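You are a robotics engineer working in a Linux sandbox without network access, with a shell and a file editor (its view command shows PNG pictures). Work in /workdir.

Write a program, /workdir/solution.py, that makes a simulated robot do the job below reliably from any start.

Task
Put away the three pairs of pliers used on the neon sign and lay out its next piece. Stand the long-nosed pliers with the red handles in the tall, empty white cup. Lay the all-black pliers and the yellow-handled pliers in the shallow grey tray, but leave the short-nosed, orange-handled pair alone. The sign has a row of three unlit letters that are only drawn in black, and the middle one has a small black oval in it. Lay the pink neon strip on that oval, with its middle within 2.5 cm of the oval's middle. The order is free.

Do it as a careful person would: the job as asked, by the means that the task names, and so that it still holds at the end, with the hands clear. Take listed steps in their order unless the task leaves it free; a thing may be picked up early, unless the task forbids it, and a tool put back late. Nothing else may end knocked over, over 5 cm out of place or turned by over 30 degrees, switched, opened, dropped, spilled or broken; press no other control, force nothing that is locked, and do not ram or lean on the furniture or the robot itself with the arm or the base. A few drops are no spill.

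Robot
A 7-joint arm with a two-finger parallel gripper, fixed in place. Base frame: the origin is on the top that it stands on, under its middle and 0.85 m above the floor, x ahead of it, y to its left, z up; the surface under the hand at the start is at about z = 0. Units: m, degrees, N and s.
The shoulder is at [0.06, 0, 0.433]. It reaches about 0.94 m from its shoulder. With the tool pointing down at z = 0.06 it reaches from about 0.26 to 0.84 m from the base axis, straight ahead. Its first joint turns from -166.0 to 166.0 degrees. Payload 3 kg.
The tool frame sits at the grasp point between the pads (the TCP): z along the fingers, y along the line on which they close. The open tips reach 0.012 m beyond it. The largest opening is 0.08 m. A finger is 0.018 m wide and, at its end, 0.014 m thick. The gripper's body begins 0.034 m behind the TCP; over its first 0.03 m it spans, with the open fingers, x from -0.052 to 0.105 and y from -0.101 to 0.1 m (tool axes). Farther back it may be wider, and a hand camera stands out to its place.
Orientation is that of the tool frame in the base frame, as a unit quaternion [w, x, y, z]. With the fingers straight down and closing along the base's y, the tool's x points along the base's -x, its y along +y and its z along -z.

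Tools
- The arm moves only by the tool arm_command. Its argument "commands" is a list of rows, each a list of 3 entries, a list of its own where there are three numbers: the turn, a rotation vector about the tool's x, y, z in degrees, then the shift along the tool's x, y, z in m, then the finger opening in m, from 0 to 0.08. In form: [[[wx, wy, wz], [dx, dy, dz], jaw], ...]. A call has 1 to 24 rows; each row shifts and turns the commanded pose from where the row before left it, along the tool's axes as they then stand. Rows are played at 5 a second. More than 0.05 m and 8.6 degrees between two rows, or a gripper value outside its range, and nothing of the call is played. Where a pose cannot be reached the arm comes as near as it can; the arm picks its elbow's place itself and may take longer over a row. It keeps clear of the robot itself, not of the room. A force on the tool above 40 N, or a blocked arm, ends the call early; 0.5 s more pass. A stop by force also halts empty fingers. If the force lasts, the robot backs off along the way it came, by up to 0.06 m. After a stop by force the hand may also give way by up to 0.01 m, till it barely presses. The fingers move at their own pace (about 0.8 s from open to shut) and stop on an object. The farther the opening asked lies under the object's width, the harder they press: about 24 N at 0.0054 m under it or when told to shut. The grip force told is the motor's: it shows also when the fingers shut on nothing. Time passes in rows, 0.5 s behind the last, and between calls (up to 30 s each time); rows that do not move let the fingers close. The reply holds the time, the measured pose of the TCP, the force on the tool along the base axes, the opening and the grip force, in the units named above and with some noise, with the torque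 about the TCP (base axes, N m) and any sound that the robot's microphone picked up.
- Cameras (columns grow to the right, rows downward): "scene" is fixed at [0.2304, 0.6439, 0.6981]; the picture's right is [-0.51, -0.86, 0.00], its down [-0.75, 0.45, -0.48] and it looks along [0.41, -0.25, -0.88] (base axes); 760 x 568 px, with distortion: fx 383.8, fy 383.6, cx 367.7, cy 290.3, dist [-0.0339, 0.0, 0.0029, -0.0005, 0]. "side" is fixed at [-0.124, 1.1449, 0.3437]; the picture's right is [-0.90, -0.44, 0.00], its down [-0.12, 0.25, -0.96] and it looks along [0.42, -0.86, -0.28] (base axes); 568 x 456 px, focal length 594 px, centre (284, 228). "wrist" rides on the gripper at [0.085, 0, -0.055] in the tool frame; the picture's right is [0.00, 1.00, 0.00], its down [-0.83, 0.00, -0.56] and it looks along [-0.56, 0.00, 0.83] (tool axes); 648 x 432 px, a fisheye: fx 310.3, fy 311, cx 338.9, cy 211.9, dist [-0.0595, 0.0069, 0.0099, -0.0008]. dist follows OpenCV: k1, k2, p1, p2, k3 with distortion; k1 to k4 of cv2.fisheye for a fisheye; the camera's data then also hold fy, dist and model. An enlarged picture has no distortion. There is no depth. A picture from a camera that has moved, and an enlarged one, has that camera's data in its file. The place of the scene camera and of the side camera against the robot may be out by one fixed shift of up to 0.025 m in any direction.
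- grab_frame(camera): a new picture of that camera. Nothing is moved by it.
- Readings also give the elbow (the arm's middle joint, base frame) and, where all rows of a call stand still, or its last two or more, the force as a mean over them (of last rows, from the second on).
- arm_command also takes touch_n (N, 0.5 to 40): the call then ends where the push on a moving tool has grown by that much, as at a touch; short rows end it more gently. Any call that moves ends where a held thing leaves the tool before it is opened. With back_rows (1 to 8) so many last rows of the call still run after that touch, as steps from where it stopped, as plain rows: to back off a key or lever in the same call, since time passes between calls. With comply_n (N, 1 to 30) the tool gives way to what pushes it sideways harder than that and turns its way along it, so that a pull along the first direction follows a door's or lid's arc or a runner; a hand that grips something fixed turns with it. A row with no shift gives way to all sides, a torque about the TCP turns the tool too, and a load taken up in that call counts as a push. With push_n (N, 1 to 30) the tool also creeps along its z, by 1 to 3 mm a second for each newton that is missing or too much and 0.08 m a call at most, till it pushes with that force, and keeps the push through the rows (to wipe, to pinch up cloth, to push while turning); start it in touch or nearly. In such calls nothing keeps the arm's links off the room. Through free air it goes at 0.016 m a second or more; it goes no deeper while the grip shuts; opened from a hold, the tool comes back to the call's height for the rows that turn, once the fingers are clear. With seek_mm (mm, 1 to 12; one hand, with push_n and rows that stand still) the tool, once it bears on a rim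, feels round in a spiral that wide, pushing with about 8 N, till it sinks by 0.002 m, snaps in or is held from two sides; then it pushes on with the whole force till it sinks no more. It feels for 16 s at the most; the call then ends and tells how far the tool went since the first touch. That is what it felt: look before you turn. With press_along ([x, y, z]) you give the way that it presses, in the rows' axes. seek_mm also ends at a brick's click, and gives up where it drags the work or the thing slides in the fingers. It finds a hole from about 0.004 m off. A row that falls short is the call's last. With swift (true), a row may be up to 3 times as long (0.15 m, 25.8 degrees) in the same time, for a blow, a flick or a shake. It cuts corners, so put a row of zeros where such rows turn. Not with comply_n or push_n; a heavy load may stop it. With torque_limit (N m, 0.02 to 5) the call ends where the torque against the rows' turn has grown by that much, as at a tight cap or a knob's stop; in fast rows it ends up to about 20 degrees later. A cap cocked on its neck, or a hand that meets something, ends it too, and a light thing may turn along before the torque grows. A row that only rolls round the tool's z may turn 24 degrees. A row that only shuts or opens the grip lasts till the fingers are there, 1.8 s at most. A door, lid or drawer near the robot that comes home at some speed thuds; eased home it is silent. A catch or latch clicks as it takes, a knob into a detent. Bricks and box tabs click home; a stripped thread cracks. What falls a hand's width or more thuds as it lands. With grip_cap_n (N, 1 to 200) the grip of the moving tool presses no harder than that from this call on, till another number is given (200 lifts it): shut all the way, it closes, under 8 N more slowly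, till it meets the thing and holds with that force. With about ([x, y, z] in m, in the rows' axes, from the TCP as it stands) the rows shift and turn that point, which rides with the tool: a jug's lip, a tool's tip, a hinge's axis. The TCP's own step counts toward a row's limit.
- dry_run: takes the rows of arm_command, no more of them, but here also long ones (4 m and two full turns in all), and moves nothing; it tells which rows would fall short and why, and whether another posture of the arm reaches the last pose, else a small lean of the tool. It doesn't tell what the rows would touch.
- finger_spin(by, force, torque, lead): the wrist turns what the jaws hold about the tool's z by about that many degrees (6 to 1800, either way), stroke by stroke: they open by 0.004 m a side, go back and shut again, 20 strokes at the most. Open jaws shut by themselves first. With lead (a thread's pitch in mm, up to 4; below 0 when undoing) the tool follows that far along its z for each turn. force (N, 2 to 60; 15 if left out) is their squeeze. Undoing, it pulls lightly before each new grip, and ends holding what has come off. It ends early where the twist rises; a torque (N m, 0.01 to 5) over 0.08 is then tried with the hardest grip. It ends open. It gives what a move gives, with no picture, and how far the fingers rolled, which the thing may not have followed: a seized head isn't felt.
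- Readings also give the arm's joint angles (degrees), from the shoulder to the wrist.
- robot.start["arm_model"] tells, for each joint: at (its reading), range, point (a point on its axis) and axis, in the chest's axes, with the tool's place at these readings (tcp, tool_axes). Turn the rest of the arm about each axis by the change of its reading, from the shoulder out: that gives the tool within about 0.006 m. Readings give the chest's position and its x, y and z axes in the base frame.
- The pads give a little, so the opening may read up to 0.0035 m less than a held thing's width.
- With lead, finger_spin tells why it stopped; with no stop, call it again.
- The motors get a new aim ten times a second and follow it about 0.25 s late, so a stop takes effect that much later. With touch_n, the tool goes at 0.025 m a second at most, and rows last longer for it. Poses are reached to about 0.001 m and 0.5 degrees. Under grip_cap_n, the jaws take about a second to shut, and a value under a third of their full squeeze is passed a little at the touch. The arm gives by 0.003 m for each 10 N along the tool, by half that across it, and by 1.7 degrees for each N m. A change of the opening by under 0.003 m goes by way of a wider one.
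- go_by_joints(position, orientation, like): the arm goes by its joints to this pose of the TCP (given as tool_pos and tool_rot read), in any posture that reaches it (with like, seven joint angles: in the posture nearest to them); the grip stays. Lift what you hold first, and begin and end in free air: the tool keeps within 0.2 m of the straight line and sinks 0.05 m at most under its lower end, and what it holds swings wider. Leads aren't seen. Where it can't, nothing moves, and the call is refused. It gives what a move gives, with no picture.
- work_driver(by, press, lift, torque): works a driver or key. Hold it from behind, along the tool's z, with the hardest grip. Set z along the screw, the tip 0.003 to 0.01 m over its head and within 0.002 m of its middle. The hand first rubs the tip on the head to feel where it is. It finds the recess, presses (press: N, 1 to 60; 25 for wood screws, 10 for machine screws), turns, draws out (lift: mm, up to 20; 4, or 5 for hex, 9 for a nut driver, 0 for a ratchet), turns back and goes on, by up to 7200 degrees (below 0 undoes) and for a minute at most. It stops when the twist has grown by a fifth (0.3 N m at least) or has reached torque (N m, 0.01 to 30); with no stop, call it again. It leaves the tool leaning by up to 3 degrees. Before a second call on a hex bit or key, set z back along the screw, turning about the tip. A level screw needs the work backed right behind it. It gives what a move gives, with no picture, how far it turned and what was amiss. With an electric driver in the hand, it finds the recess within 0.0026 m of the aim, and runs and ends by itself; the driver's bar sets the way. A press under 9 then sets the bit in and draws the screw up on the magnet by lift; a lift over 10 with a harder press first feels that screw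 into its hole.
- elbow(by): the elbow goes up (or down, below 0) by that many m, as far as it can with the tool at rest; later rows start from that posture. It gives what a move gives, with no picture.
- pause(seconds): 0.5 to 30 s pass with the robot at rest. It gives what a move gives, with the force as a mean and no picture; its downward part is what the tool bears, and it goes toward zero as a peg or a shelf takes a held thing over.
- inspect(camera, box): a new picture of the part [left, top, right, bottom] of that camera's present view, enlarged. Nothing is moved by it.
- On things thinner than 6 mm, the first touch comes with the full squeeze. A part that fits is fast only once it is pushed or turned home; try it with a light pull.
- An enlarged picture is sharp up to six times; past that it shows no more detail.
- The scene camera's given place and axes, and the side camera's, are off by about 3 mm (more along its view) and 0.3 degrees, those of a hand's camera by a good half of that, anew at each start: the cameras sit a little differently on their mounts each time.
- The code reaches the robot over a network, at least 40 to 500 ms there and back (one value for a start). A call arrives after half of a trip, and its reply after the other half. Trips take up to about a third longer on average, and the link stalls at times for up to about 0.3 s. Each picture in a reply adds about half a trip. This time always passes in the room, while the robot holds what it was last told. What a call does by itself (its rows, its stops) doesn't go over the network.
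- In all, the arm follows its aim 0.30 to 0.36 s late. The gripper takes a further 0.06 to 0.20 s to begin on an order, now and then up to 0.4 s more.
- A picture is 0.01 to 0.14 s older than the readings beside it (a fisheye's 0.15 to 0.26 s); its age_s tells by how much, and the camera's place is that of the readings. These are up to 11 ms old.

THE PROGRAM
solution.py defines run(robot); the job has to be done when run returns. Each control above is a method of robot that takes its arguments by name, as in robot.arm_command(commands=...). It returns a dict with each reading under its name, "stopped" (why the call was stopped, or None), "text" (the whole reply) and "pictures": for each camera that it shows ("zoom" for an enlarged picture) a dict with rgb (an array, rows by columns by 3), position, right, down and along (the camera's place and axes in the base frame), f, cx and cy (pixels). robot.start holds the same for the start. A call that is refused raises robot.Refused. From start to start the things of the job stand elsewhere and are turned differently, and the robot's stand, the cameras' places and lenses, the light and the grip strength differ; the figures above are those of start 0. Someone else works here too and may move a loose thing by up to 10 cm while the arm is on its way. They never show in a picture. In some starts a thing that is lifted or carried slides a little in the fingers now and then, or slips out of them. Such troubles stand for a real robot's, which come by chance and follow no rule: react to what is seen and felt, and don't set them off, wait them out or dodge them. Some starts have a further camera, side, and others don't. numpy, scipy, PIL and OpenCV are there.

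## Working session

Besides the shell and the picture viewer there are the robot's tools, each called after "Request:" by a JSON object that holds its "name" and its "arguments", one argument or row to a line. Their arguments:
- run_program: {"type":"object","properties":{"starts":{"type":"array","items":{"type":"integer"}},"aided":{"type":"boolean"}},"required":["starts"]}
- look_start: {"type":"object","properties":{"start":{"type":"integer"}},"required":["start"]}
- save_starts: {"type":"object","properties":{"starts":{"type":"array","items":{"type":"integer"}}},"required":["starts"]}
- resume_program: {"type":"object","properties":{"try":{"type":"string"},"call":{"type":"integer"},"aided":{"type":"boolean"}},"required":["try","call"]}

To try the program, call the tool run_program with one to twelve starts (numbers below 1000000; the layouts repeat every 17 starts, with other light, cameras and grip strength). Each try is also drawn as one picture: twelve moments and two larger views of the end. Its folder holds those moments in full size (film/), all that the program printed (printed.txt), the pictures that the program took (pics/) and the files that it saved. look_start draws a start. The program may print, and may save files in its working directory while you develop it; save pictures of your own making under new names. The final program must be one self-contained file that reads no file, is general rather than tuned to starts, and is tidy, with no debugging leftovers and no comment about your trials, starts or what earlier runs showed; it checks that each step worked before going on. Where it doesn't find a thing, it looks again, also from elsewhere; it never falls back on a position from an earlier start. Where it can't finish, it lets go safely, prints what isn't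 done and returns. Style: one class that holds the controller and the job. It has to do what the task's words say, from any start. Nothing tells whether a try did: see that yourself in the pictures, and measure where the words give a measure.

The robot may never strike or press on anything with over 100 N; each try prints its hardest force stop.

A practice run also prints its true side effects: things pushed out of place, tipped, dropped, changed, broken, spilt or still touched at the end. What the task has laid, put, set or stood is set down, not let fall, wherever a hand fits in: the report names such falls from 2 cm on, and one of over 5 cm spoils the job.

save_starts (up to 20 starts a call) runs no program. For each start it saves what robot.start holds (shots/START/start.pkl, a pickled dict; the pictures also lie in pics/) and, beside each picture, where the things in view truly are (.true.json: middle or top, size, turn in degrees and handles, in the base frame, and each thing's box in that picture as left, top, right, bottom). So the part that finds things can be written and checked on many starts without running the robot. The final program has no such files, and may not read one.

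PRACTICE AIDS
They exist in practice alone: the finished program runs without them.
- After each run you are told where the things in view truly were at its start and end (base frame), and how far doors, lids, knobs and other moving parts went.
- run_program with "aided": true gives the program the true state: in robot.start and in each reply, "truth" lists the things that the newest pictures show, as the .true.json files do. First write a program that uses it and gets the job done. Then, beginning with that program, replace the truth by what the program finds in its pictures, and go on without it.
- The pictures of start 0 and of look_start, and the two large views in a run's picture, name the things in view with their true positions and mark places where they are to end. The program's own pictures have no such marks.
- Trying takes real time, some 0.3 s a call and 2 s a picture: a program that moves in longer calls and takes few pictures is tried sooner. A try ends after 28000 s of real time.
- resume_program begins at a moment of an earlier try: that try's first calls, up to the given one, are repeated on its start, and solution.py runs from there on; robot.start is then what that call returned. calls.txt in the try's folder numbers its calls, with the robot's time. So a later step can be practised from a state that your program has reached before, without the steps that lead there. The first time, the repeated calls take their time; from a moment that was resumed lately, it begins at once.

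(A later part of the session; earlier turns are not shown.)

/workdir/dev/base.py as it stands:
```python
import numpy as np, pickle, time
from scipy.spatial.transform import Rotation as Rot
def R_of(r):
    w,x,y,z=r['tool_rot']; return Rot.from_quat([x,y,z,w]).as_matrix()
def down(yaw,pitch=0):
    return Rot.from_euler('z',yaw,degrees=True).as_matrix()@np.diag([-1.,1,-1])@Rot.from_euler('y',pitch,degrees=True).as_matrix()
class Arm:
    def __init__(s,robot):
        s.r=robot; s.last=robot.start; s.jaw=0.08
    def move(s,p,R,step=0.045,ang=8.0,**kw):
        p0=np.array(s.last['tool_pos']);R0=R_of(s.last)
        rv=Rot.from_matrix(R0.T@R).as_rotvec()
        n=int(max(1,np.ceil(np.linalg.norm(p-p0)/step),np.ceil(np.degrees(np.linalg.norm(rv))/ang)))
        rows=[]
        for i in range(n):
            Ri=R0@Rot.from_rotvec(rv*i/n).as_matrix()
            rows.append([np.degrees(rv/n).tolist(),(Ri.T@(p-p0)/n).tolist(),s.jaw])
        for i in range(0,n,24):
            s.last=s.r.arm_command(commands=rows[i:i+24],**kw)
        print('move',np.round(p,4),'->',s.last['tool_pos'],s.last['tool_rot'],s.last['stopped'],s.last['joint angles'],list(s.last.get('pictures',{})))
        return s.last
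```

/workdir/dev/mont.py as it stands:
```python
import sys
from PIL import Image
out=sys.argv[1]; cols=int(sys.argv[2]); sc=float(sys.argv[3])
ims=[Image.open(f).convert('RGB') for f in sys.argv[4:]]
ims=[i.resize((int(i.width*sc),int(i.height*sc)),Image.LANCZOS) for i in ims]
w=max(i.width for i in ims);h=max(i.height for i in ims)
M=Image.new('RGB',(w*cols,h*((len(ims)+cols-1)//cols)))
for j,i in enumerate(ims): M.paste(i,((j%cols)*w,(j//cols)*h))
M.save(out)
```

View /workdir/dev/a.png

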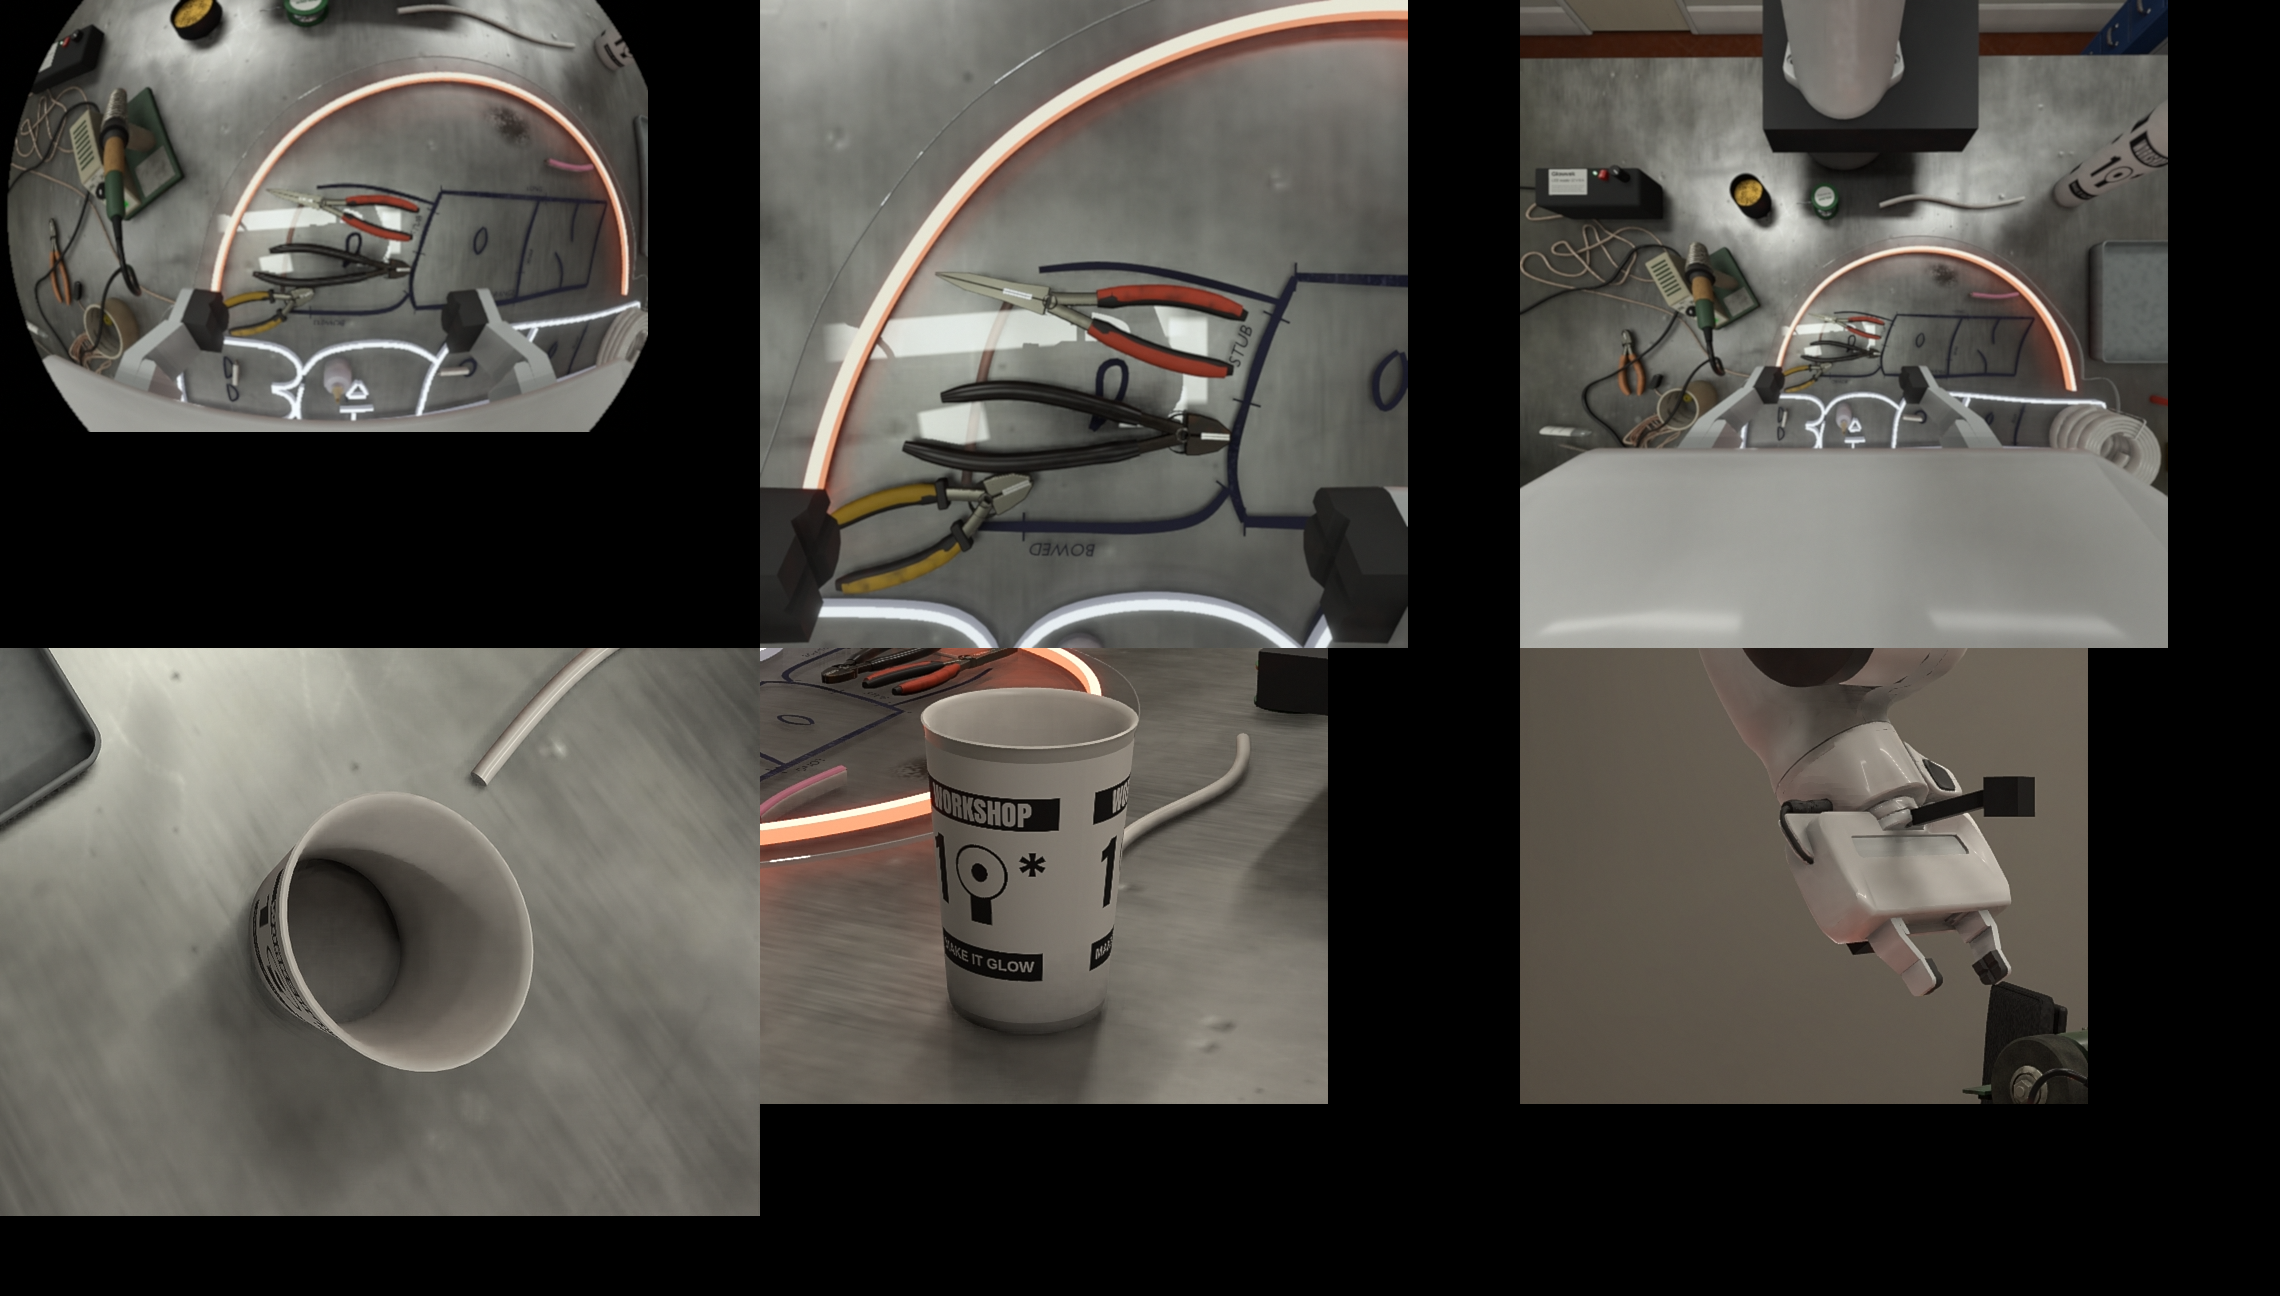

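```bash
cd /workdir; cat > dev/geo.py <<'E'
import numpy as np, cv2, json, pickle
from PIL import Image
def load(path):
    p=json.load(open(path.replace('.png','.json')))
    p={k:(np.array(v) if isinstance(v,list) else v) for k,v in p.items()}
    p['rgb']=np.array(Image.open(path).convert('RGB')); return p
def project(p,P):
    P=np.asarray(P,float); d=P-p['position']
    x=d@p['right'];y=d@p['down'];z=d@p['along']
    m=p.get('model')
    if m=='fisheye':
        r=np.hypot(x,y)+1e-12; th=np.arctan2(r,z); k=p['dist']
        s=th*(1+k[0]*th**2+k[1]*th**4+k[2]*th**6+k[3]*th**8)/r; a=x*s;b=y*s
    else:
        z=np.where(z>1e-3,z,np.nan); a=x/z;b=y/z
        if m=='radial':
            k=p['dist'];r2=a*a+b*b;g=1+k[0]*r2+k[1]*r2**2+k[4]*r2**3
            a,b=a*g+2*k[2]*a*b+k[3]*(r2+2*a*a),b*g+k[2]*(r2+2*b*b)+2*k[3]*a*b
    return np.stack([p['f']*a+p['cx'],p.get('fy',p['f'])*b+p['cy']],-1)
def ray(p,uv):
    uv=np.array(uv,float).reshape(-1,1,2)
    K=np.array([[p['f'],0,p['cx']],[0,p.get('fy',p['f']),p['cy']],[0,0,1]])
    m=p.get('model')
    if m=='fisheye': n=cv2.fisheye.undistortPoints(uv,K,np.array(p['dist'],float))
    else: n=cv2.undistortPoints(uv,K,np.array(p['dist'],float) if m else None)
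    n=n.reshape(-1,2)
    d=n[:,:1]*p['right']+n[:,1:]*p['down']+p['along']; return d/np.linalg.norm(d,axis=1,keepdims=True)
def onplane(p,uv,z):
    d=ray(p,uv); return p['position']+d*((z-p['position'][2])/d[:,2:])
def ortho(p,c,yaw,size,res,z):
    # columns along yaw, rows to its right (seen from above)
    w,h=int(size[0]/res),int(size[1]/res)
    u=(np.arange(w)-w/2)*res;v=(np.arange(h)-h/2)*res
    U,V=np.meshgrid(u,v);a=np.radians(yaw)
    P=np.stack([c[0]+U*np.cos(a)+V*np.sin(a),c[1]+U*np.sin(a)-V*np.cos(a),U*0+z],-1)
    uv=np.nan_to_num(project(p,P),nan=-10).astype(np.float32)
    return cv2.remap(p['rgb'],uv[...,0],uv[...,1],cv2.INTER_CUBIC)
E
cd dev; python3 - <<'E'
from geo import *
p=load('../runs/002_start0/pics/006_zoom.png')
c=np.array([0.163,0.507])
dist=np.linalg.norm(c-p['position'][:2])
for name,uv in [('rimL',(922-760,718-648)),('rimR',(1139-760,720-648)),('botL',(950-760,1008-648)),('botR',(1107-760,1010-648))]:
    d=ray(p,uv)[0]; t=dist/np.linalg.norm(d[:2]); print(name,p['position']+d*t)
p=load('../runs/002_start0/pics/004_zoom.png')
for uv in [(1763-1520,129),(1978-1520,129)]:
    for z in (0.1,0.09): print('plate',z,onplane(p,uv,z))
p=load('../shots/1/pics/000_scene.png')
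for uv in [(542,258),(385,240),(558,275),(562,150),(417,130)]: print('s1',onplane(p,uv,0.1))
p=load('../shots/4/pics/000_scene.png')
for uv in [(428,742-568),(340,803-568),(447,746-568),(268,724-568)]: print('s4',onplane(p,uv,0.1))
p=load('../shots/12/pics/000_scene.png')
for uv in [(1697-1520,846-568),(1614-1520,935-568),(1783-1520,950-568),(1826-1520,843-568)]: print('s12',onplane(p,uv,0.1))
p=load('../shots/11/pics/000_scene.png')
for uv in [(770-760,1025-568)]: print('s11',onplane(p,uv,0.1))
E
python3 mont.py a.png 4 0.8 ../shots/{1,2,5,7,8,10,11,13}/pics/000_side.png
```

```text
rimL [0.20355448 0.52684379 0.14360041]
rimR [0.11871048 0.48886872 0.14369699]
botL [0.19327978 0.5215069  0.00707784]
botR [0.12858201 0.49260579 0.00737978]
plate 0.1 [[ 0.14318332 -0.1318322   0.1       ]]
plate 0.09 [[ 0.13026529 -0.13720995  0.09      ]]
plate 0.1 [[0.14469106 0.21561648 0.1       ]]
plate 0.09 [[0.13183472 0.22445513 0.09      ]]
s1 [[-0.18474494  0.17550883  0.1       ]]
s1 [[0.1345206  0.22168736 0.1       ]]
s1 [[-0.21789335  0.2074209   0.1       ]]
s1 [[-0.21988421 -0.16555332  0.1       ]]
s1 [[ 0.14184998 -0.13244042  0.1       ]]
s4 [[-0.1541264   0.17648272  0.1       ]]
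s4 [[0.14506688 0.20727306 0.1       ]]
s4 [[-0.18343695  0.21704158  0.1       ]]
s4 [[ 0.1438356  -0.13988126  0.1       ]]
s12 [[-0.16237233  0.17396035  0.1       ]]
s12 [[-0.18590999 -0.12611967  0.1       ]]
s12 [[ 0.14959767 -0.12538187  0.1       ]]
s12 [[0.15128019 0.22006727 0.1       ]]
s11 [[-0.14110287  0.20255571  0.1       ]]
```

View /workdir/dev/a.png

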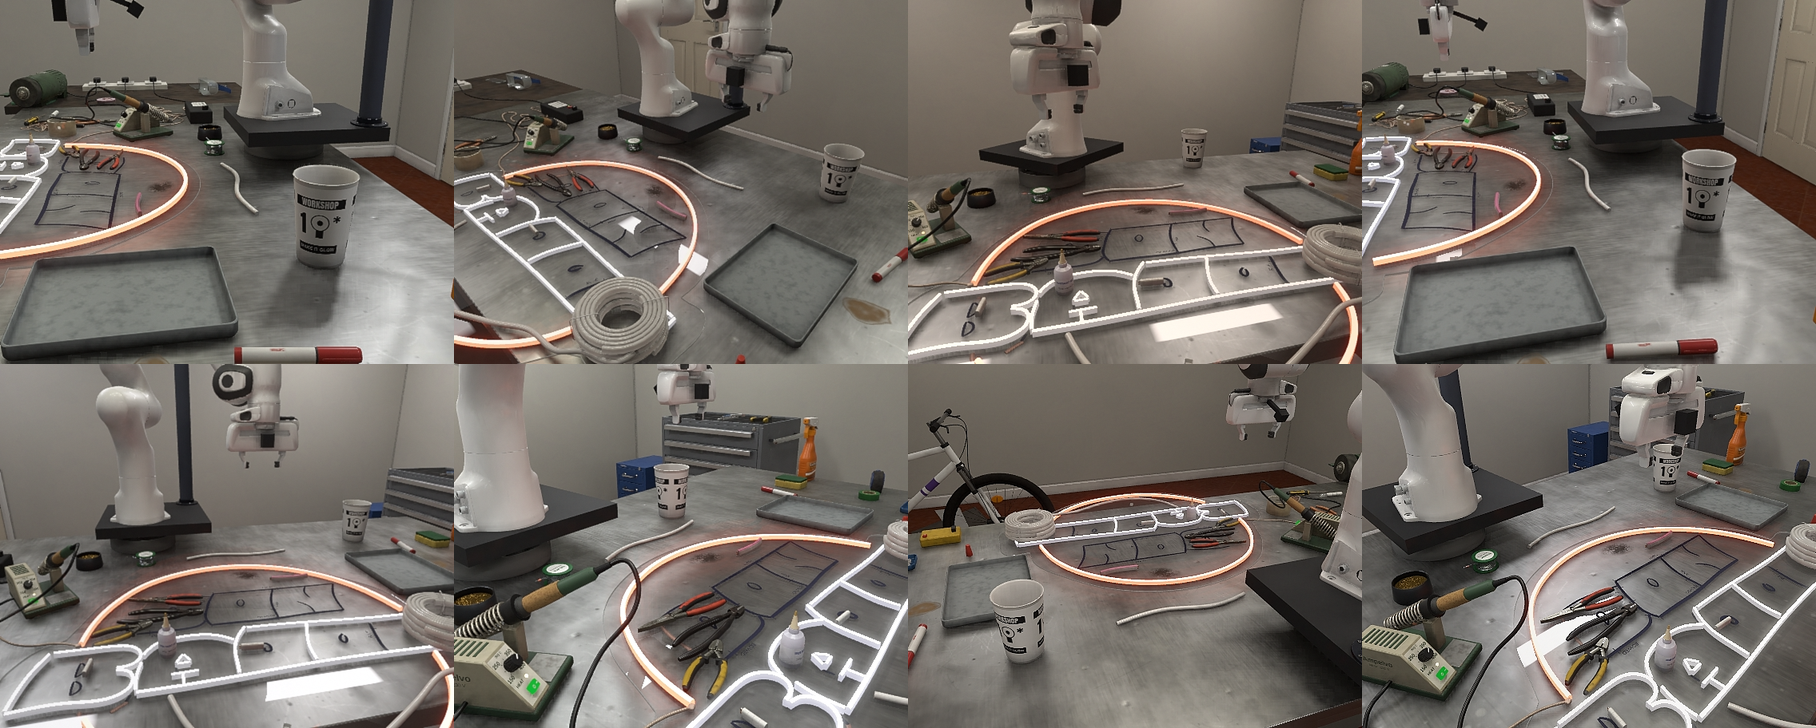

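```bash
cd /workdir; cat dev/base.py > solution.py; cat >> solution.py <<'E'
CAM=np.array([0.085,0,-0.055])
def run(robot):
    a=Arm(robot)
    T={t['name']:np.array(t.get('centre',t.get('top'))) for t in robot.start['truth']}
    def look(c,h,yaw,half,pitch=34.3,cy=212):
        R=down(yaw,pitch); a.move(np.array([c[0],c[1],h])-R@CAM,R)
        robot.pause(seconds=0.5)
        return robot.inspect(camera='wrist',box=[339-half,cy-half,339+half,cy+half])
    look(T['long nose pliers'],0.33,0,90)
    look(T['black side pliers'],0.33,0,90)
    look(T['yellow and black pliers'],0.33,0,75)
    look([0.49,0.19],0.4,0,160)
    look(T['pink neon piece'],0.33,0,70)
    look([0.40,0.62],0.42,50,150)
    look(T['white pen cup'],0.42,80,90)
    for az in (90,45,0,-45):
        r=np.radians(az)
        look([0.06+0.42*np.cos(r),0.42*np.sin(r)],0.62,az,210,pitch=45)
        robot.grab_frame(camera='wrist')
    robot.grab_frame(camera='scene')
    robot.grab_frame(camera='side')
E
```

```text
(no output)
```

Request:
{"name": "run_program", "arguments": {
  "starts": [0],
  "aided": true
}}

```text
start 0: the program ran to its end; ended at 36 s after 39 calls; force stops 0; side effects: none; picture: runs/003_start0/film.png
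truly, at the start (base frame, m): long nose pliers middle [0.45, 0.006, 0.009], turned -104.0 degrees; white pen cup top [0.163, 0.507, 0.004], turned 41.0 degrees; black side pliers middle [0.528, -0.007, 0.009], turned 87.0 degrees; tray for cut strokes top [0.412, 0.65, 0.003], turned 90.0 degrees; yellow and black pliers middle [0.578, -0.079, 0.009], turned 113.0 degrees; pink neon piece middle [0.397, 0.328, 0.01], turned 90.0 degrees; upper letter outline top [0.485, 0.193, 0.004], turned 90.0 degrees; glue bottle middle [0.65, 0.0, 0.044], turned 110.0 degrees; moving handle of the long nose pliers middle [0.471, 0.022, 0.009], turned to 0.0 degrees (shut 0.0, open 32.0); longer bendable neon piece middle [0.666, 0.132, 0.01], turned 84.0 degrees; moving handle of the black side pliers middle [0.51, -0.006, 0.009], turned to 0.0 degrees (shut 0.0, open 32.0); segment middle [0.667, 0.145, 0.01], turned to 0.0 degrees (shut -60.0, open 60.0); neon sign middle [0.622, 0.176, 0.008], turned 90.0 degrees; segment middle [0.668, 0.155, 0.01], turned to 0.0 degrees (shut -60.0, open 60.0); segment middle [0.669, 0.165, 0.01], turned to 0.0 degrees (shut -60.0, open 60.0); moving handle of the yellow and black pliers middle [0.563, -0.092, 0.009], turned to -0.0 degrees (shut 0.0, open 32.0)
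truly, at the end (base frame, m): long nose pliers middle [0.45, 0.006, 0.009], turned -104.0 degrees; white pen cup top [0.163, 0.507, 0.004], turned 41.0 degrees; black side pliers middle [0.528, -0.007, 0.009], turned 87.0 degrees; tray for cut strokes top [0.412, 0.65, 0.003], turned 90.0 degrees; yellow and black pliers middle [0.578, -0.079, 0.009], turned 113.0 degrees; pink neon piece middle [0.397, 0.328, 0.01], turned 90.0 degrees; upper letter outline top [0.485, 0.193, 0.004], turned 90.0 degrees; soldering iron middle [0.398, -0.223, 0.107], turned -54.0 degrees
truly, parts that move: moving handle of the long nose pliers turns from 0 (shut) to 32 (open) degrees: 0 at the start, 0 to 0 on the way, 0 at the end; moving handle of the black side pliers turns from 0 (shut) to 32 (open) degrees: 0 at the start, 0 to 0 on the way, 0 at the end; segment turns from -60 (shut) to 60 (open) degrees: 0 at the start, 0 to 0 on the way, 0 at the end; segment turns from -60 (shut) to 60 (open) degrees: 0 at the start, 0 to 0 on the way, 0 at the end; segment turns from -60 (shut) to 60 (open) degrees: 0 at the start, 0 to 0 on the way, 0 at the end; moving handle of the yellow and black pliers turns from 0 (shut) to 32 (open) degrees: -0 at the start, -0 to -0 on the way, -0 at the end; segment turns from -60 (shut) to 60 (open) degrees: -0 at the start, -0 to -0 on the way, -0 at the end; segment turns from -60 (shut) to 60 (open) degrees: -0 at the start, -0 to -0 on the way, -0 at the end
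move [0.4892 0.006  0.2367] -> [0.4883, 0.0054, 0.2364] [-0.295, -0.001, 0.956, 0.002] None [4.9, 17.2, -4.4, 125.1, 1.7, 72.0, -0.9] []
move [ 0.5672 -0.007   0.2367] -> [0.5684, -0.0075, 0.2362] [-0.295, 0.0, 0.956, -0.003] None [3.7, 28.6, -4.8, 106.7, 1.3, 79.1, -1.8] []
move [ 0.6172 -0.079   0.2367] -> [0.6186, -0.0789, 0.2371] [-0.295, 0.0, 0.956, -0.001] None [-0.9, 37.4, -6.9, 91.8, -0.3, 85.0, -7.6] []
move [0.5292 0.19   0.3067] -> [0.5271, 0.19, 0.3076] [-0.295, 0.002, 0.956, 0.001] None [14.6, 20.4, 3.8, 108.0, 9.2, 84.4, 15.2] []
move [0.4362 0.328  0.2367] -> [0.4405, 0.3281, 0.2368] [-0.295, 0.002, 0.956, 0.001] None [24.0, 24.6, 11.0, 114.7, 15.5, 70.5, 26.3] []
move [0.4252 0.65   0.3267] -> [0.4244, 0.5709, 0.3045] [-0.278, -0.311, 0.904, -0.096] None [49.5, 69.0, 17.0, 26.4, -4.0, 117.8, 21.5] []
move [0.1698 0.5456 0.3267] -> [0.1698, 0.5473, 0.3253] [-0.226, -0.615, 0.732, -0.188] None [62.4, 31.2, 20.3, 90.2, -8.5, 94.8, 5.0] []
move [0.06   0.4412 0.521 ] -> [0.0609, 0.4427, 0.5223] [0.269, 0.655, -0.653, 0.269] None [64.9, 10.5, 27.6, 92.6, -2.5, 122.7, 3.4] []
move [0.372 0.312 0.521] -> [0.3683, 0.3085, 0.5241] [-0.355, -0.353, 0.853, -0.147] None [38.9, 8.5, 6.6, 93.8, -0.5, 122.9, 0.8] []
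move [0.5012 0.     0.521 ] -> [0.5023, 0.0023, 0.5239] [-0.381, 0.0, 0.925, 0.002] None [13.5, 9.7, -14.6, 92.5, 1.5, 122.9, -1.7] []
move [ 0.372 -0.312  0.521] -> [0.3723, -0.3151, 0.521] [-0.353, 0.355, 0.853, 0.146] None [-7.8, 12.5, -41.7, 92.6, 3.8, 122.8, -6.3] []
```

```bash
cd /workdir/dev; ls ../runs/003_start0/pics/*.png; cat > grid.py <<'E'
from geo import *
def grid(im,size,res,step=0.01):
    im=im.copy();h,w=im.shape[:2]
    for k in range(-30,31):
        x=int(round(w/2+k*step/res)); y=int(round(h/2-k*step/res))
        if 0<=x<w:
            im[::6,x]=(0,255,255) if k else (255,0,255); cv2.putText(im,str(int(round(k*step*1000))),(x+2,12),0,0.4,(255,255,0),1)
        if 0<=y<h:
            im[y,::6]=(0,255,255) if k else (255,0,255); cv2.putText(im,str(int(round(k*step*1000))),(2,y-2),0,0.4,(255,255,0),1)
    return im
E
python3 - <<'E'
from grid import *
import glob
f=sorted(glob.glob('../runs/003_start0/pics/*zoom.png'))
out=[]
for fn,c,yaw in [(f[0],(0.453,-0.016),-108),(f[1],(0.524,0.055),92),(f[2],(0.56,-0.051),120)]:
    p=load(fn); print(p['position'],p['f'])
    size=(0.28,0.09);res=0.0002
    a=np.radians(yaw)
    c=np.array(c)-0.03*np.array([np.cos(a),np.sin(a)])
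    im=ortho(p,c,yaw,size,res,0.010)
    im=(255*(im/255.)**0.7).astype(np.uint8)
    out.append(grid(im,size,res))
Image.fromarray(np.vstack(out)).save('a.png')
E
```

```text
../runs/003_start0/pics/000_scene.png
../runs/003_start0/pics/000_side.png
../runs/003_start0/pics/000_wrist.png
../runs/003_start0/pics/003_zoom.png
../runs/003_start0/pics/007_zoom.png
../runs/003_start0/pics/010_zoom.png
../runs/003_start0/pics/014_zoom.png
../runs/003_start0/pics/017_zoom.png
../runs/003_start0/pics/021_zoom.png
../runs/003_start0/pics/024_zoom.png
../runs/003_start0/pics/028_zoom.png
../runs/003_start0/pics/029_wrist.png
../runs/003_start0/pics/032_zoom.png
../runs/003_start0/pics/033_wrist.png
../runs/003_start0/pics/037_zoom.png
../runs/003_start0/pics/038_wrist.png
../runs/003_start0/pics/041_zoom.png
../runs/003_start0/pics/042_wrist.png
../runs/003_start0/pics/043_scene.png
../runs/003_start0/pics/044_side.png
[0.4485 0.005  0.3311] 1041.9
[ 0.5277 -0.0065  0.3308] 1041.9
[ 0.5786 -0.0786  0.3316] 1279.0
```

View /workdir/dev/a.png

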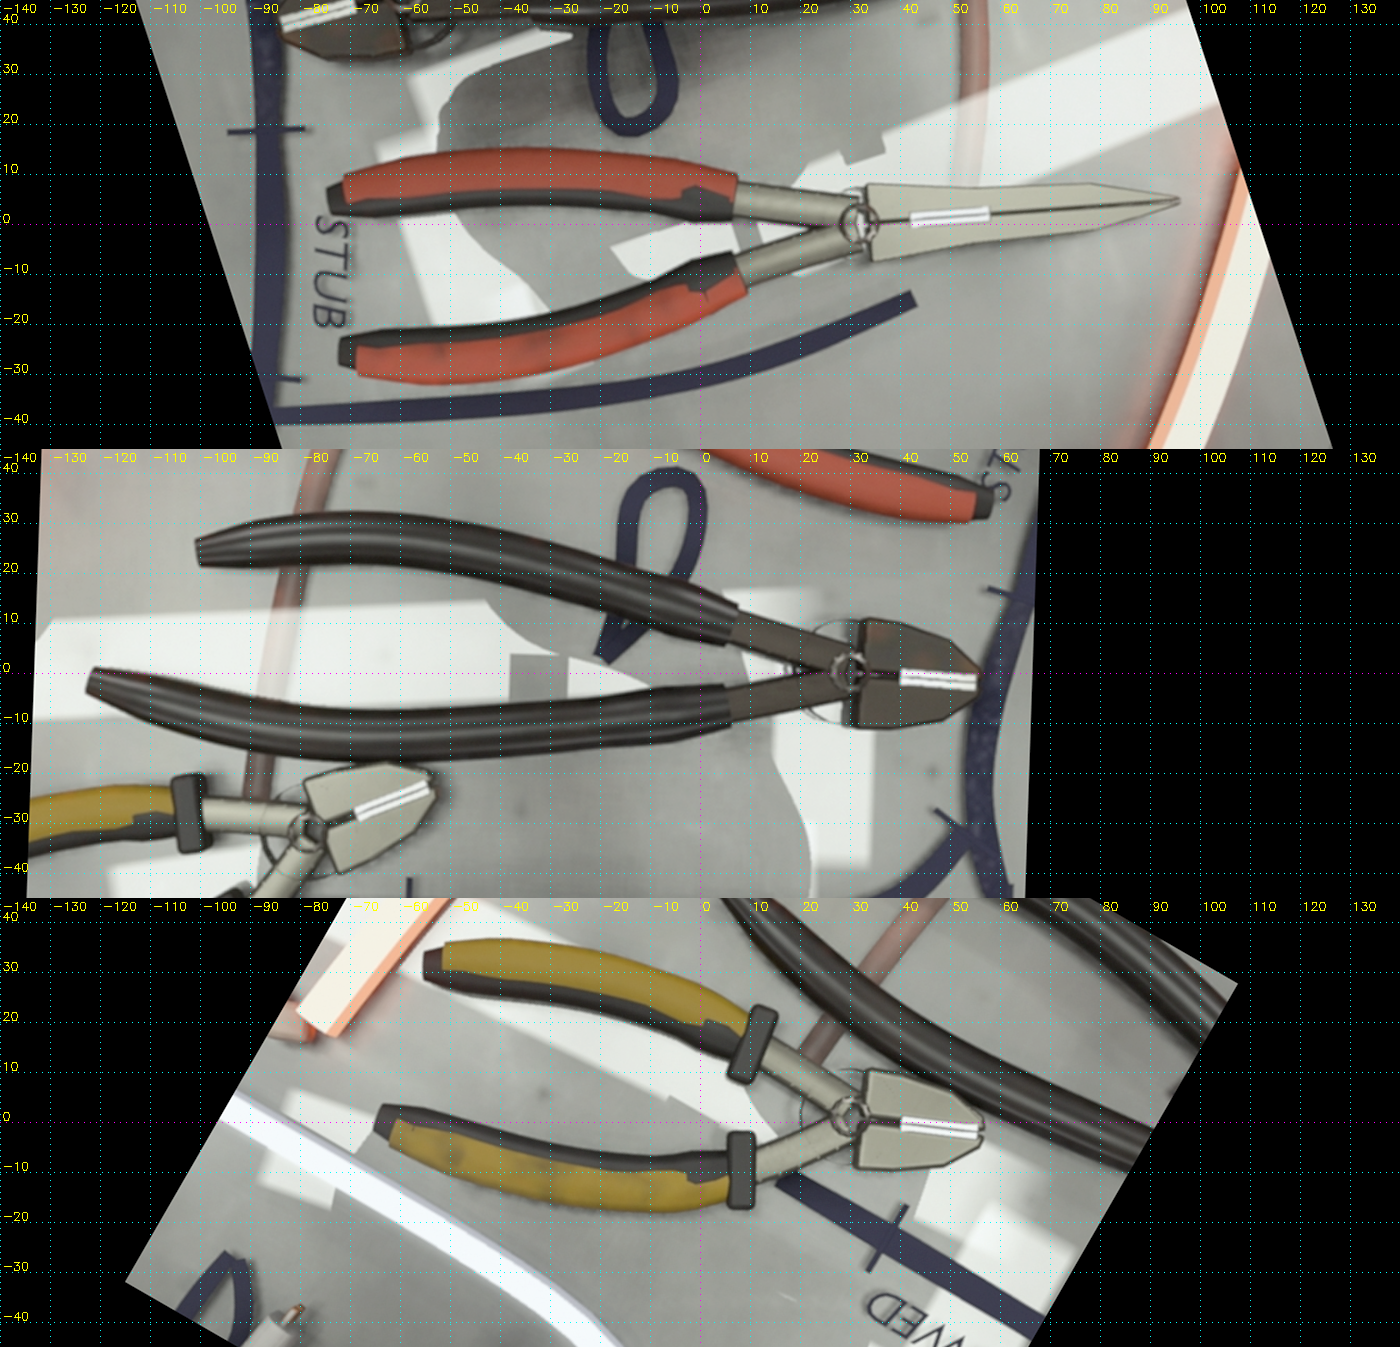

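```bash
cd /workdir/dev; python3 mont.py a.png 4 0.8 ../runs/003_start0/pics/{014,017,021,024,028,032,037,041}_zoom.png
```

```text
(no output)
```

View /workdir/dev/a.png

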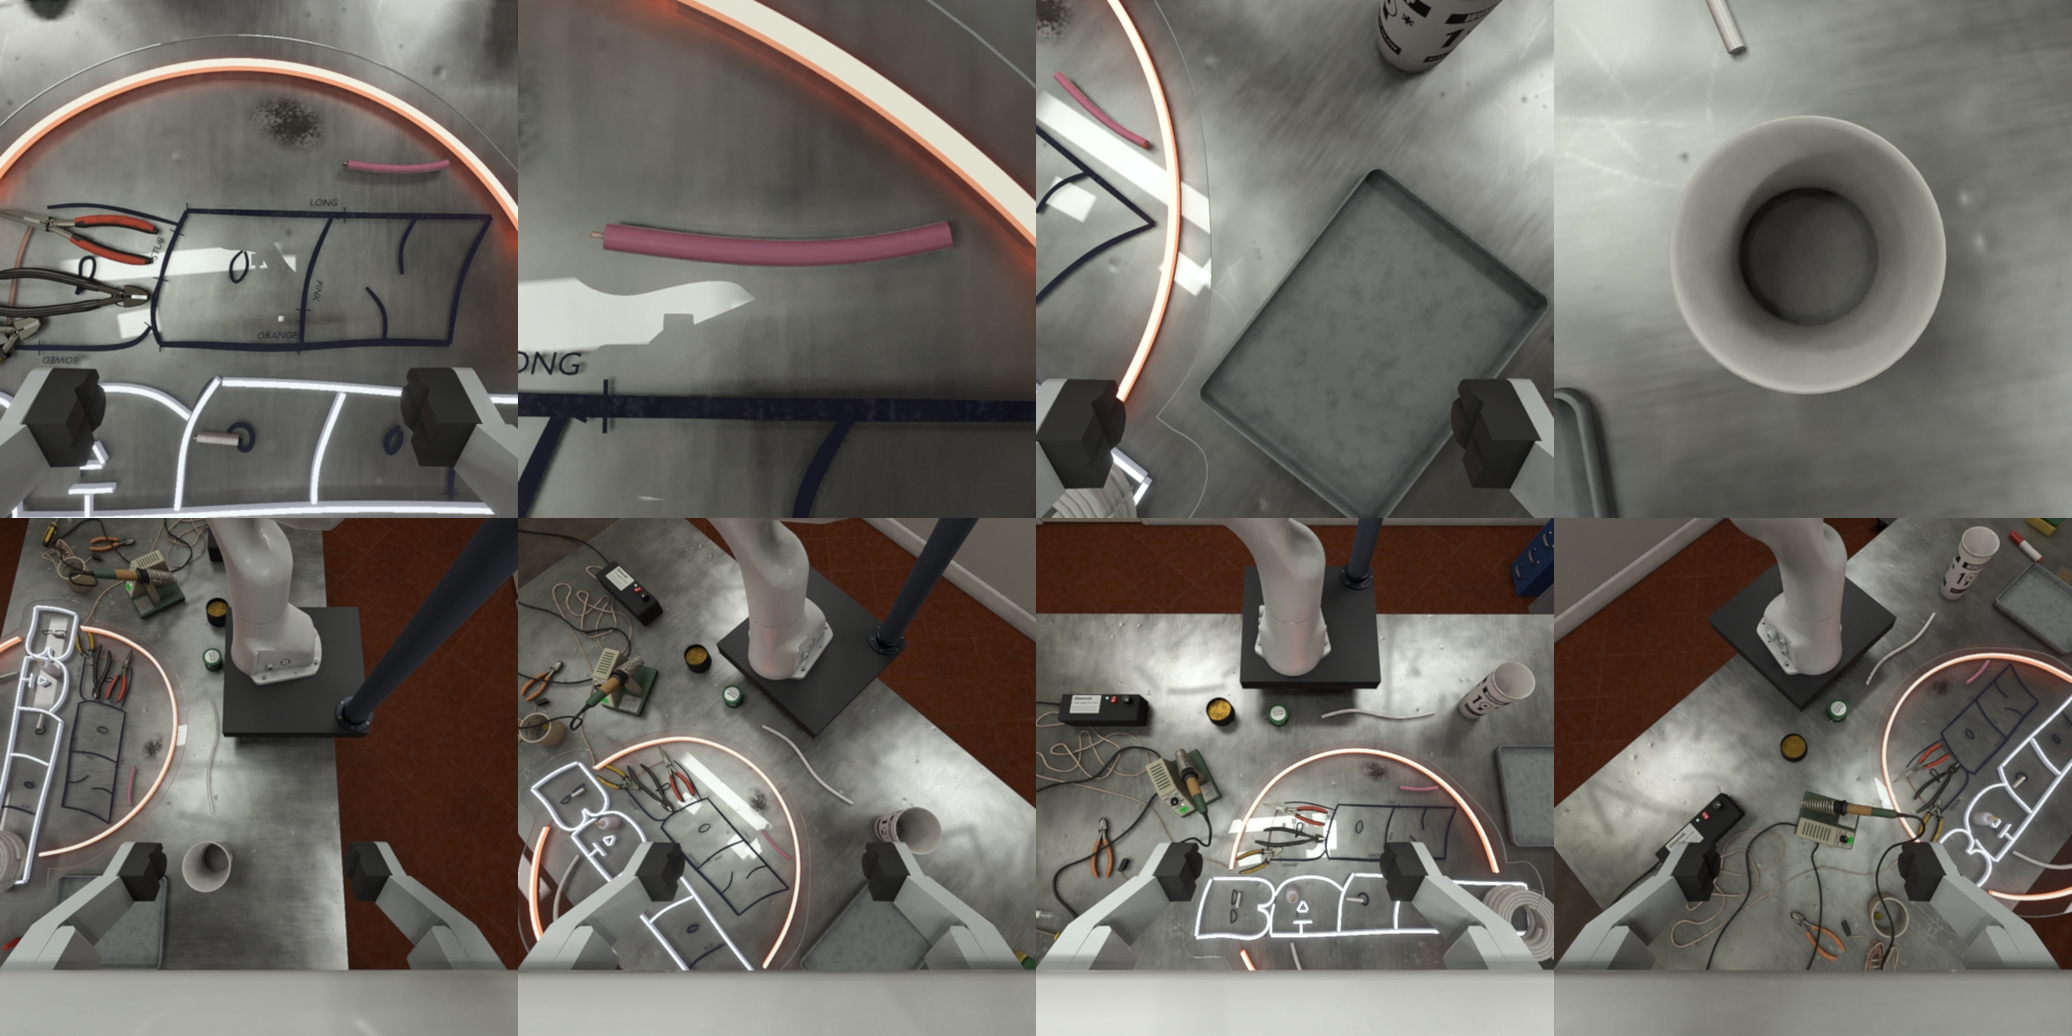

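```bash
cd /workdir
cat > dev/base.py <<'E'
import numpy as np, pickle, time
from scipy.spatial.transform import Rotation as Rot
LOG=open('log.txt','w')
def log(*a): print(*a,file=LOG,flush=True)
def R_of(r):
    w,x,y,z=r['tool_rot']; return Rot.from_quat([x,y,z,w]).as_matrix()
def down(yaw,pitch=0):
    return Rot.from_euler('z',yaw,degrees=True).as_matrix()@np.diag([-1.,1,-1])@Rot.from_euler('y',pitch,degrees=True).as_matrix()
class Arm:
    def __init__(s,robot):
        s.r=robot; s.last=robot.start; s.jaw=0.08
        m=robot.start['arm_model'];c=np.array(robot.start['chest position'])
        s.at=np.radians(m['at']);s.lim=np.radians(m['range']);s.pt=np.array(m['point'])+c;s.ax=np.array(m['axis']);s.ax/=np.linalg.norm(s.ax,axis=1,keepdims=True)
        s.tcp=np.array(m['tcp'])+c;s.ta=np.array(m['tool_axes']).T
    def fk(s,q):
        n=len(q);R=np.tile(np.eye(3),(n,1,1));t=np.zeros((n,3));A=[];P=[]
        for j in range(7):
            A.append(R@s.ax[j]);P.append(R@s.pt[j]+t)
            R=R@Rot.from_rotvec(np.outer(q[:,j]-s.at[j],s.ax[j])).as_matrix()
            t=P[-1]-R@s.pt[j]
        p=R@s.tcp+t;A=np.stack(A,1);P=np.stack(P,1)
        J=np.concatenate([np.cross(A,p[:,None]-P),A],2).transpose(0,2,1)
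        return p,R@s.ta,J
    def ik(s,p,R):
        p=np.atleast_2d(p);R=R.reshape(-1,3,3);n=len(p)
        az=np.arctan2(p[:,1],p[:,0]-0.06)
        q=np.tile(np.radians([0,25,0,110,0,45,0]),(n,1));q[:,0]=az
        yaw=np.arctan2(-R[:,0,1],R[:,1,1])
        q[:,6]=np.clip((az-yaw+np.radians(225))%(2*np.pi)-np.radians(225),*s.lim[6])
        for it in range(80):
            pp,RR,J=s.fk(q)
            e=np.concatenate([p-pp,0.3*Rot.from_matrix(R@RR.transpose(0,2,1)).as_rotvec()],1);J[:,3:]*=0.3
            Jp=J.transpose(0,2,1)@np.linalg.inv(J@J.transpose(0,2,1)+4e-4*np.eye(6))
            pull=np.zeros_like(q)
            if it<60: pull[:,2]=-0.3*q[:,2]
            dq=pull+(Jp@(e-(J@pull[...,None])[...,0])[...,None])[...,0]
            dq/=np.maximum(1,np.abs(dq).max(1,keepdims=True)/0.3)
            q=np.clip(q+dq,s.lim[:,0]+0.05,s.lim[:,1]-0.05)
        return np.degrees(q),np.linalg.norm(e,axis=1)
    def note(s,what,p):
        r=s.last
        log(what,np.round(p,4),'->',r['time_s'],r['tool_pos'],r['stopped'],r['joint angles'],'F',r['force'],r['torque'],'w',r['width'],r['grip_force'], [l for l in r['text'].split('\n') if l.split(':')[0] not in ('time_s','tool_pos','tool_rot','force','torque','width','grip_force','joint angles','elbow','chest position','chest axes',"joints allow a turn about the tool's z of")])
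    def go(s,p,R):
        q,e=s.ik(p,R);x,y,z,w=Rot.from_matrix(R).as_quat()
        log('ik',q.round(1),e)
        s.last=s.r.go_by_joints(position=list(map(float,p)),orientation=[w,x,y,z],like=q[0].tolist())
        s.note('go',p); return s.last
    def move(s,p,R,step=0.045,ang=8.0,**kw):
        p0=np.array(s.last['tool_pos']);R0=R_of(s.last)
        rv=Rot.from_matrix(R0.T@R).as_rotvec()
        n=int(max(1,np.ceil(np.linalg.norm(p-p0)/step),np.ceil(np.degrees(np.linalg.norm(rv))/ang)))
        rows=[]
        for i in range(n):
            Ri=R0@Rot.from_rotvec(rv*i/n).as_matrix()
            rows.append([np.degrees(rv/n).tolist(),(Ri.T@(p-p0)/n).tolist(),s.jaw])
        for i in range(0,n,24):
            s.last=s.r.arm_command(commands=rows[i:i+24],**kw)
            if s.last['stopped']: break
        s.note('move',p)
        return s.last
    def grip(s,w,**kw):
        s.jaw=w; s.last=s.r.arm_command(commands=[[[0,0,0],[0,0,0],w]]*3,**kw); s.note('grip',w)
    def truth(s,*names):
        for t in s.last['truth']:
            if any(n in t['name'] for n in names): log('   ',{k:v for k,v in t.items() if k not in('box','size','moves','shut_open')})
E
cat dev/base.py > solution.py; cat >> solution.py <<'E'
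CAM=np.array([0.085,0,-0.055])
def u(a): return np.array([np.cos(np.radians(a)),np.sin(np.radians(a)),0])
Z=np.array([0,0,1.])
def run(robot):
    a=Arm(robot)
    T={t['name']:t for t in robot.start['truth']}
    piv=np.array(T['moving handle of the long nose pliers']['pivot']); yaw=T['long nose pliers']['yaw']-4+6
    g=piv-0.085*u(yaw); g[2]=0
    cup=np.array(T['white pen cup']['top']);cup[2]=0
    th=25
    R=down(yaw+180,th)
    a.go(g+0.12*Z,R); a.grip(0.064)
    a.move(g+0.035*Z,R)
    robot.inspect(camera='wrist',box=[139,12,539,412])
    a.move(g+0.01*Z,R,step=0.004,touch_n=4)
    p=np.array(a.last['tool_pos']); a.move(p+0.002*Z,R)
    a.grip(0.0); a.last=robot.pause(seconds=1); a.note('pause',0); a.truth('long nose')
    robot.inspect(camera='wrist',box=[139,12,539,412])
    a.move(g+0.06*Z,R,step=0.01); a.last=robot.pause(seconds=1); a.note('pause',0); a.truth('long nose')
    robot.inspect(camera='wrist',box=[139,12,539,412])
    robot.inspect(camera='side',box=[160,100,340,260])
    a.move(g+0.33*Z,R); a.truth('long nose')
    az=np.degrees(np.arctan2(cup[1],cup[0]-0.06))
    R=down(az,th+80)
    a.go(np.array([0.5,0.2,0.34]),down(20,th+80)); a.truth('long nose')
    a.last=robot.pause(seconds=1); a.note('pause',0); a.truth('long nose')
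E
python3 - <<'E'
import re
s=open('/workdir/solution.py').read()
s=s.replace("R=down(az,th+80)\n    a.go(np.array([0.5,0.2,0.34]),down(20,th+80)); a.truth('long nose')","R=down(az,th-80)\n    a.go(np.array([0.5,0.2,0.34]),down(20,th-80)); a.truth('long nose')")
open('/workdir/solution.py','w').write(s)
import sys; sys.path.insert(0,'/workdir/dev')
import os; os.chdir('/tmp')
from base import *
print(down(0,30).round(2))
E
```

```text
[[-0.87  0.   -0.5 ]
 [ 0.    1.    0.  ]
 [ 0.5   0.   -0.87]]
```

Request:
{"name": "run_program", "arguments": {
  "starts": [0],
  "aided": true
}}

```text
start 0: the program ran to its end; ended at 22 s after 16 calls; force stops 0; side effects: none; picture: runs/004_start0/film.png
truly, at the start (base frame, m): long nose pliers middle [0.45, 0.006, 0.009], turned -104.0 degrees; white pen cup top [0.163, 0.507, 0.004], turned 41.0 degrees; black side pliers middle [0.528, -0.007, 0.009], turned 87.0 degrees; tray for cut strokes top [0.412, 0.65, 0.003], turned 90.0 degrees; yellow and black pliers middle [0.578, -0.079, 0.009], turned 113.0 degrees; pink neon piece middle [0.397, 0.328, 0.01], turned 90.0 degrees; upper letter outline top [0.485, 0.193, 0.004], turned 90.0 degrees; glue bottle middle [0.65, 0.0, 0.044], turned 110.0 degrees; moving handle of the long nose pliers middle [0.471, 0.022, 0.009], turned to 0.0 degrees (shut 0.0, open 32.0); longer bendable neon piece middle [0.666, 0.132, 0.01], turned 84.0 degrees; moving handle of the black side pliers middle [0.51, -0.006, 0.009], turned to 0.0 degrees (shut 0.0, open 32.0); segment middle [0.667, 0.145, 0.01], turned to 0.0 degrees (shut -60.0, open 60.0); neon sign middle [0.622, 0.176, 0.008], turned 90.0 degrees; segment middle [0.668, 0.155, 0.01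], turned to 0.0 degrees (shut -60.0, open 60.0); segment middle [0.669, 0.165, 0.01], turned to 0.0 degrees (shut -60.0, open 60.0); moving handle of the yellow and black pliers middle [0.563, -0.092, 0.009], turned to -0.0 degrees (shut 0.0, open 32.0)
truly, at the end (base frame, m): long nose pliers middle [0.45, 0.004, 0.009], turned -104.0 degrees; white pen cup top [0.163, 0.507, 0.004], turned 41.0 degrees; black side pliers middle [0.528, -0.007, 0.009], turned 86.0 degrees; tray for cut strokes top [0.412, 0.65, 0.003], turned 90.0 degrees; yellow and black pliers middle [0.578, -0.079, 0.009], turned 113.0 degrees; pink neon piece middle [0.397, 0.328, 0.01], turned 90.0 degrees; upper letter outline top [0.485, 0.193, 0.004], turned 90.0 degrees; neon sign middle [0.622, 0.176, 0.008], turned 90.0 degrees; segment middle [0.669, 0.165, 0.01], turned to 0.0 degrees (shut -60.0, open 60.0); segment middle [0.668, 0.155, 0.01], turned to 0.0 degrees (shut -60.0, open 60.0); segment middle [0.667, 0.145, 0.01], turned to 0.0 degrees (shut -60.0, open 60.0); longer bendable neon piece middle [0.666, 0.132, 0.01], turned 84.0 degrees; moving handle of the long nose pliers middle [0.47, 0.021, 0.009], turned to -0.0 degrees (shut 0.0, open 32.0); moving handle of the black side pliers middle [0.509, -0.006, 0.009], turned to 0.0 degrees (shut 0.0, open 32.0); glue bottle middle [0.65, 0.0, 0.044], turned 110.0 degrees; moving handle of the yellow and black pliers middle [0.563, -0.092, 0.009], turned to -0.0 degrees (shut 0.0, open 32.0)
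truly, parts that move: moving handle of the long nose pliers turns from 0 (shut) to 32 (open) degrees: 0 at the start, 0 to 0 on the way, -0 at the end; moving handle of the black side pliers turns from 0 (shut) to 32 (open) degrees: 0 at the start, 0 to 0 on the way, 0 at the end; segment turns from -60 (shut) to 60 (open) degrees: 0 at the start, 0 to 0 on the way, 0 at the end; segment turns from -60 (shut) to 60 (open) degrees: 0 at the start, 0 to 0 on the way, 0 at the end; segment turns from -60 (shut) to 60 (open) degrees: 0 at the start, 0 to 0 on the way, 0 at the end; moving handle of the yellow and black pliers turns from 0 (shut) to 32 (open) degrees: -0 at the start, -0 to -0 on the way, -0 at the end
```

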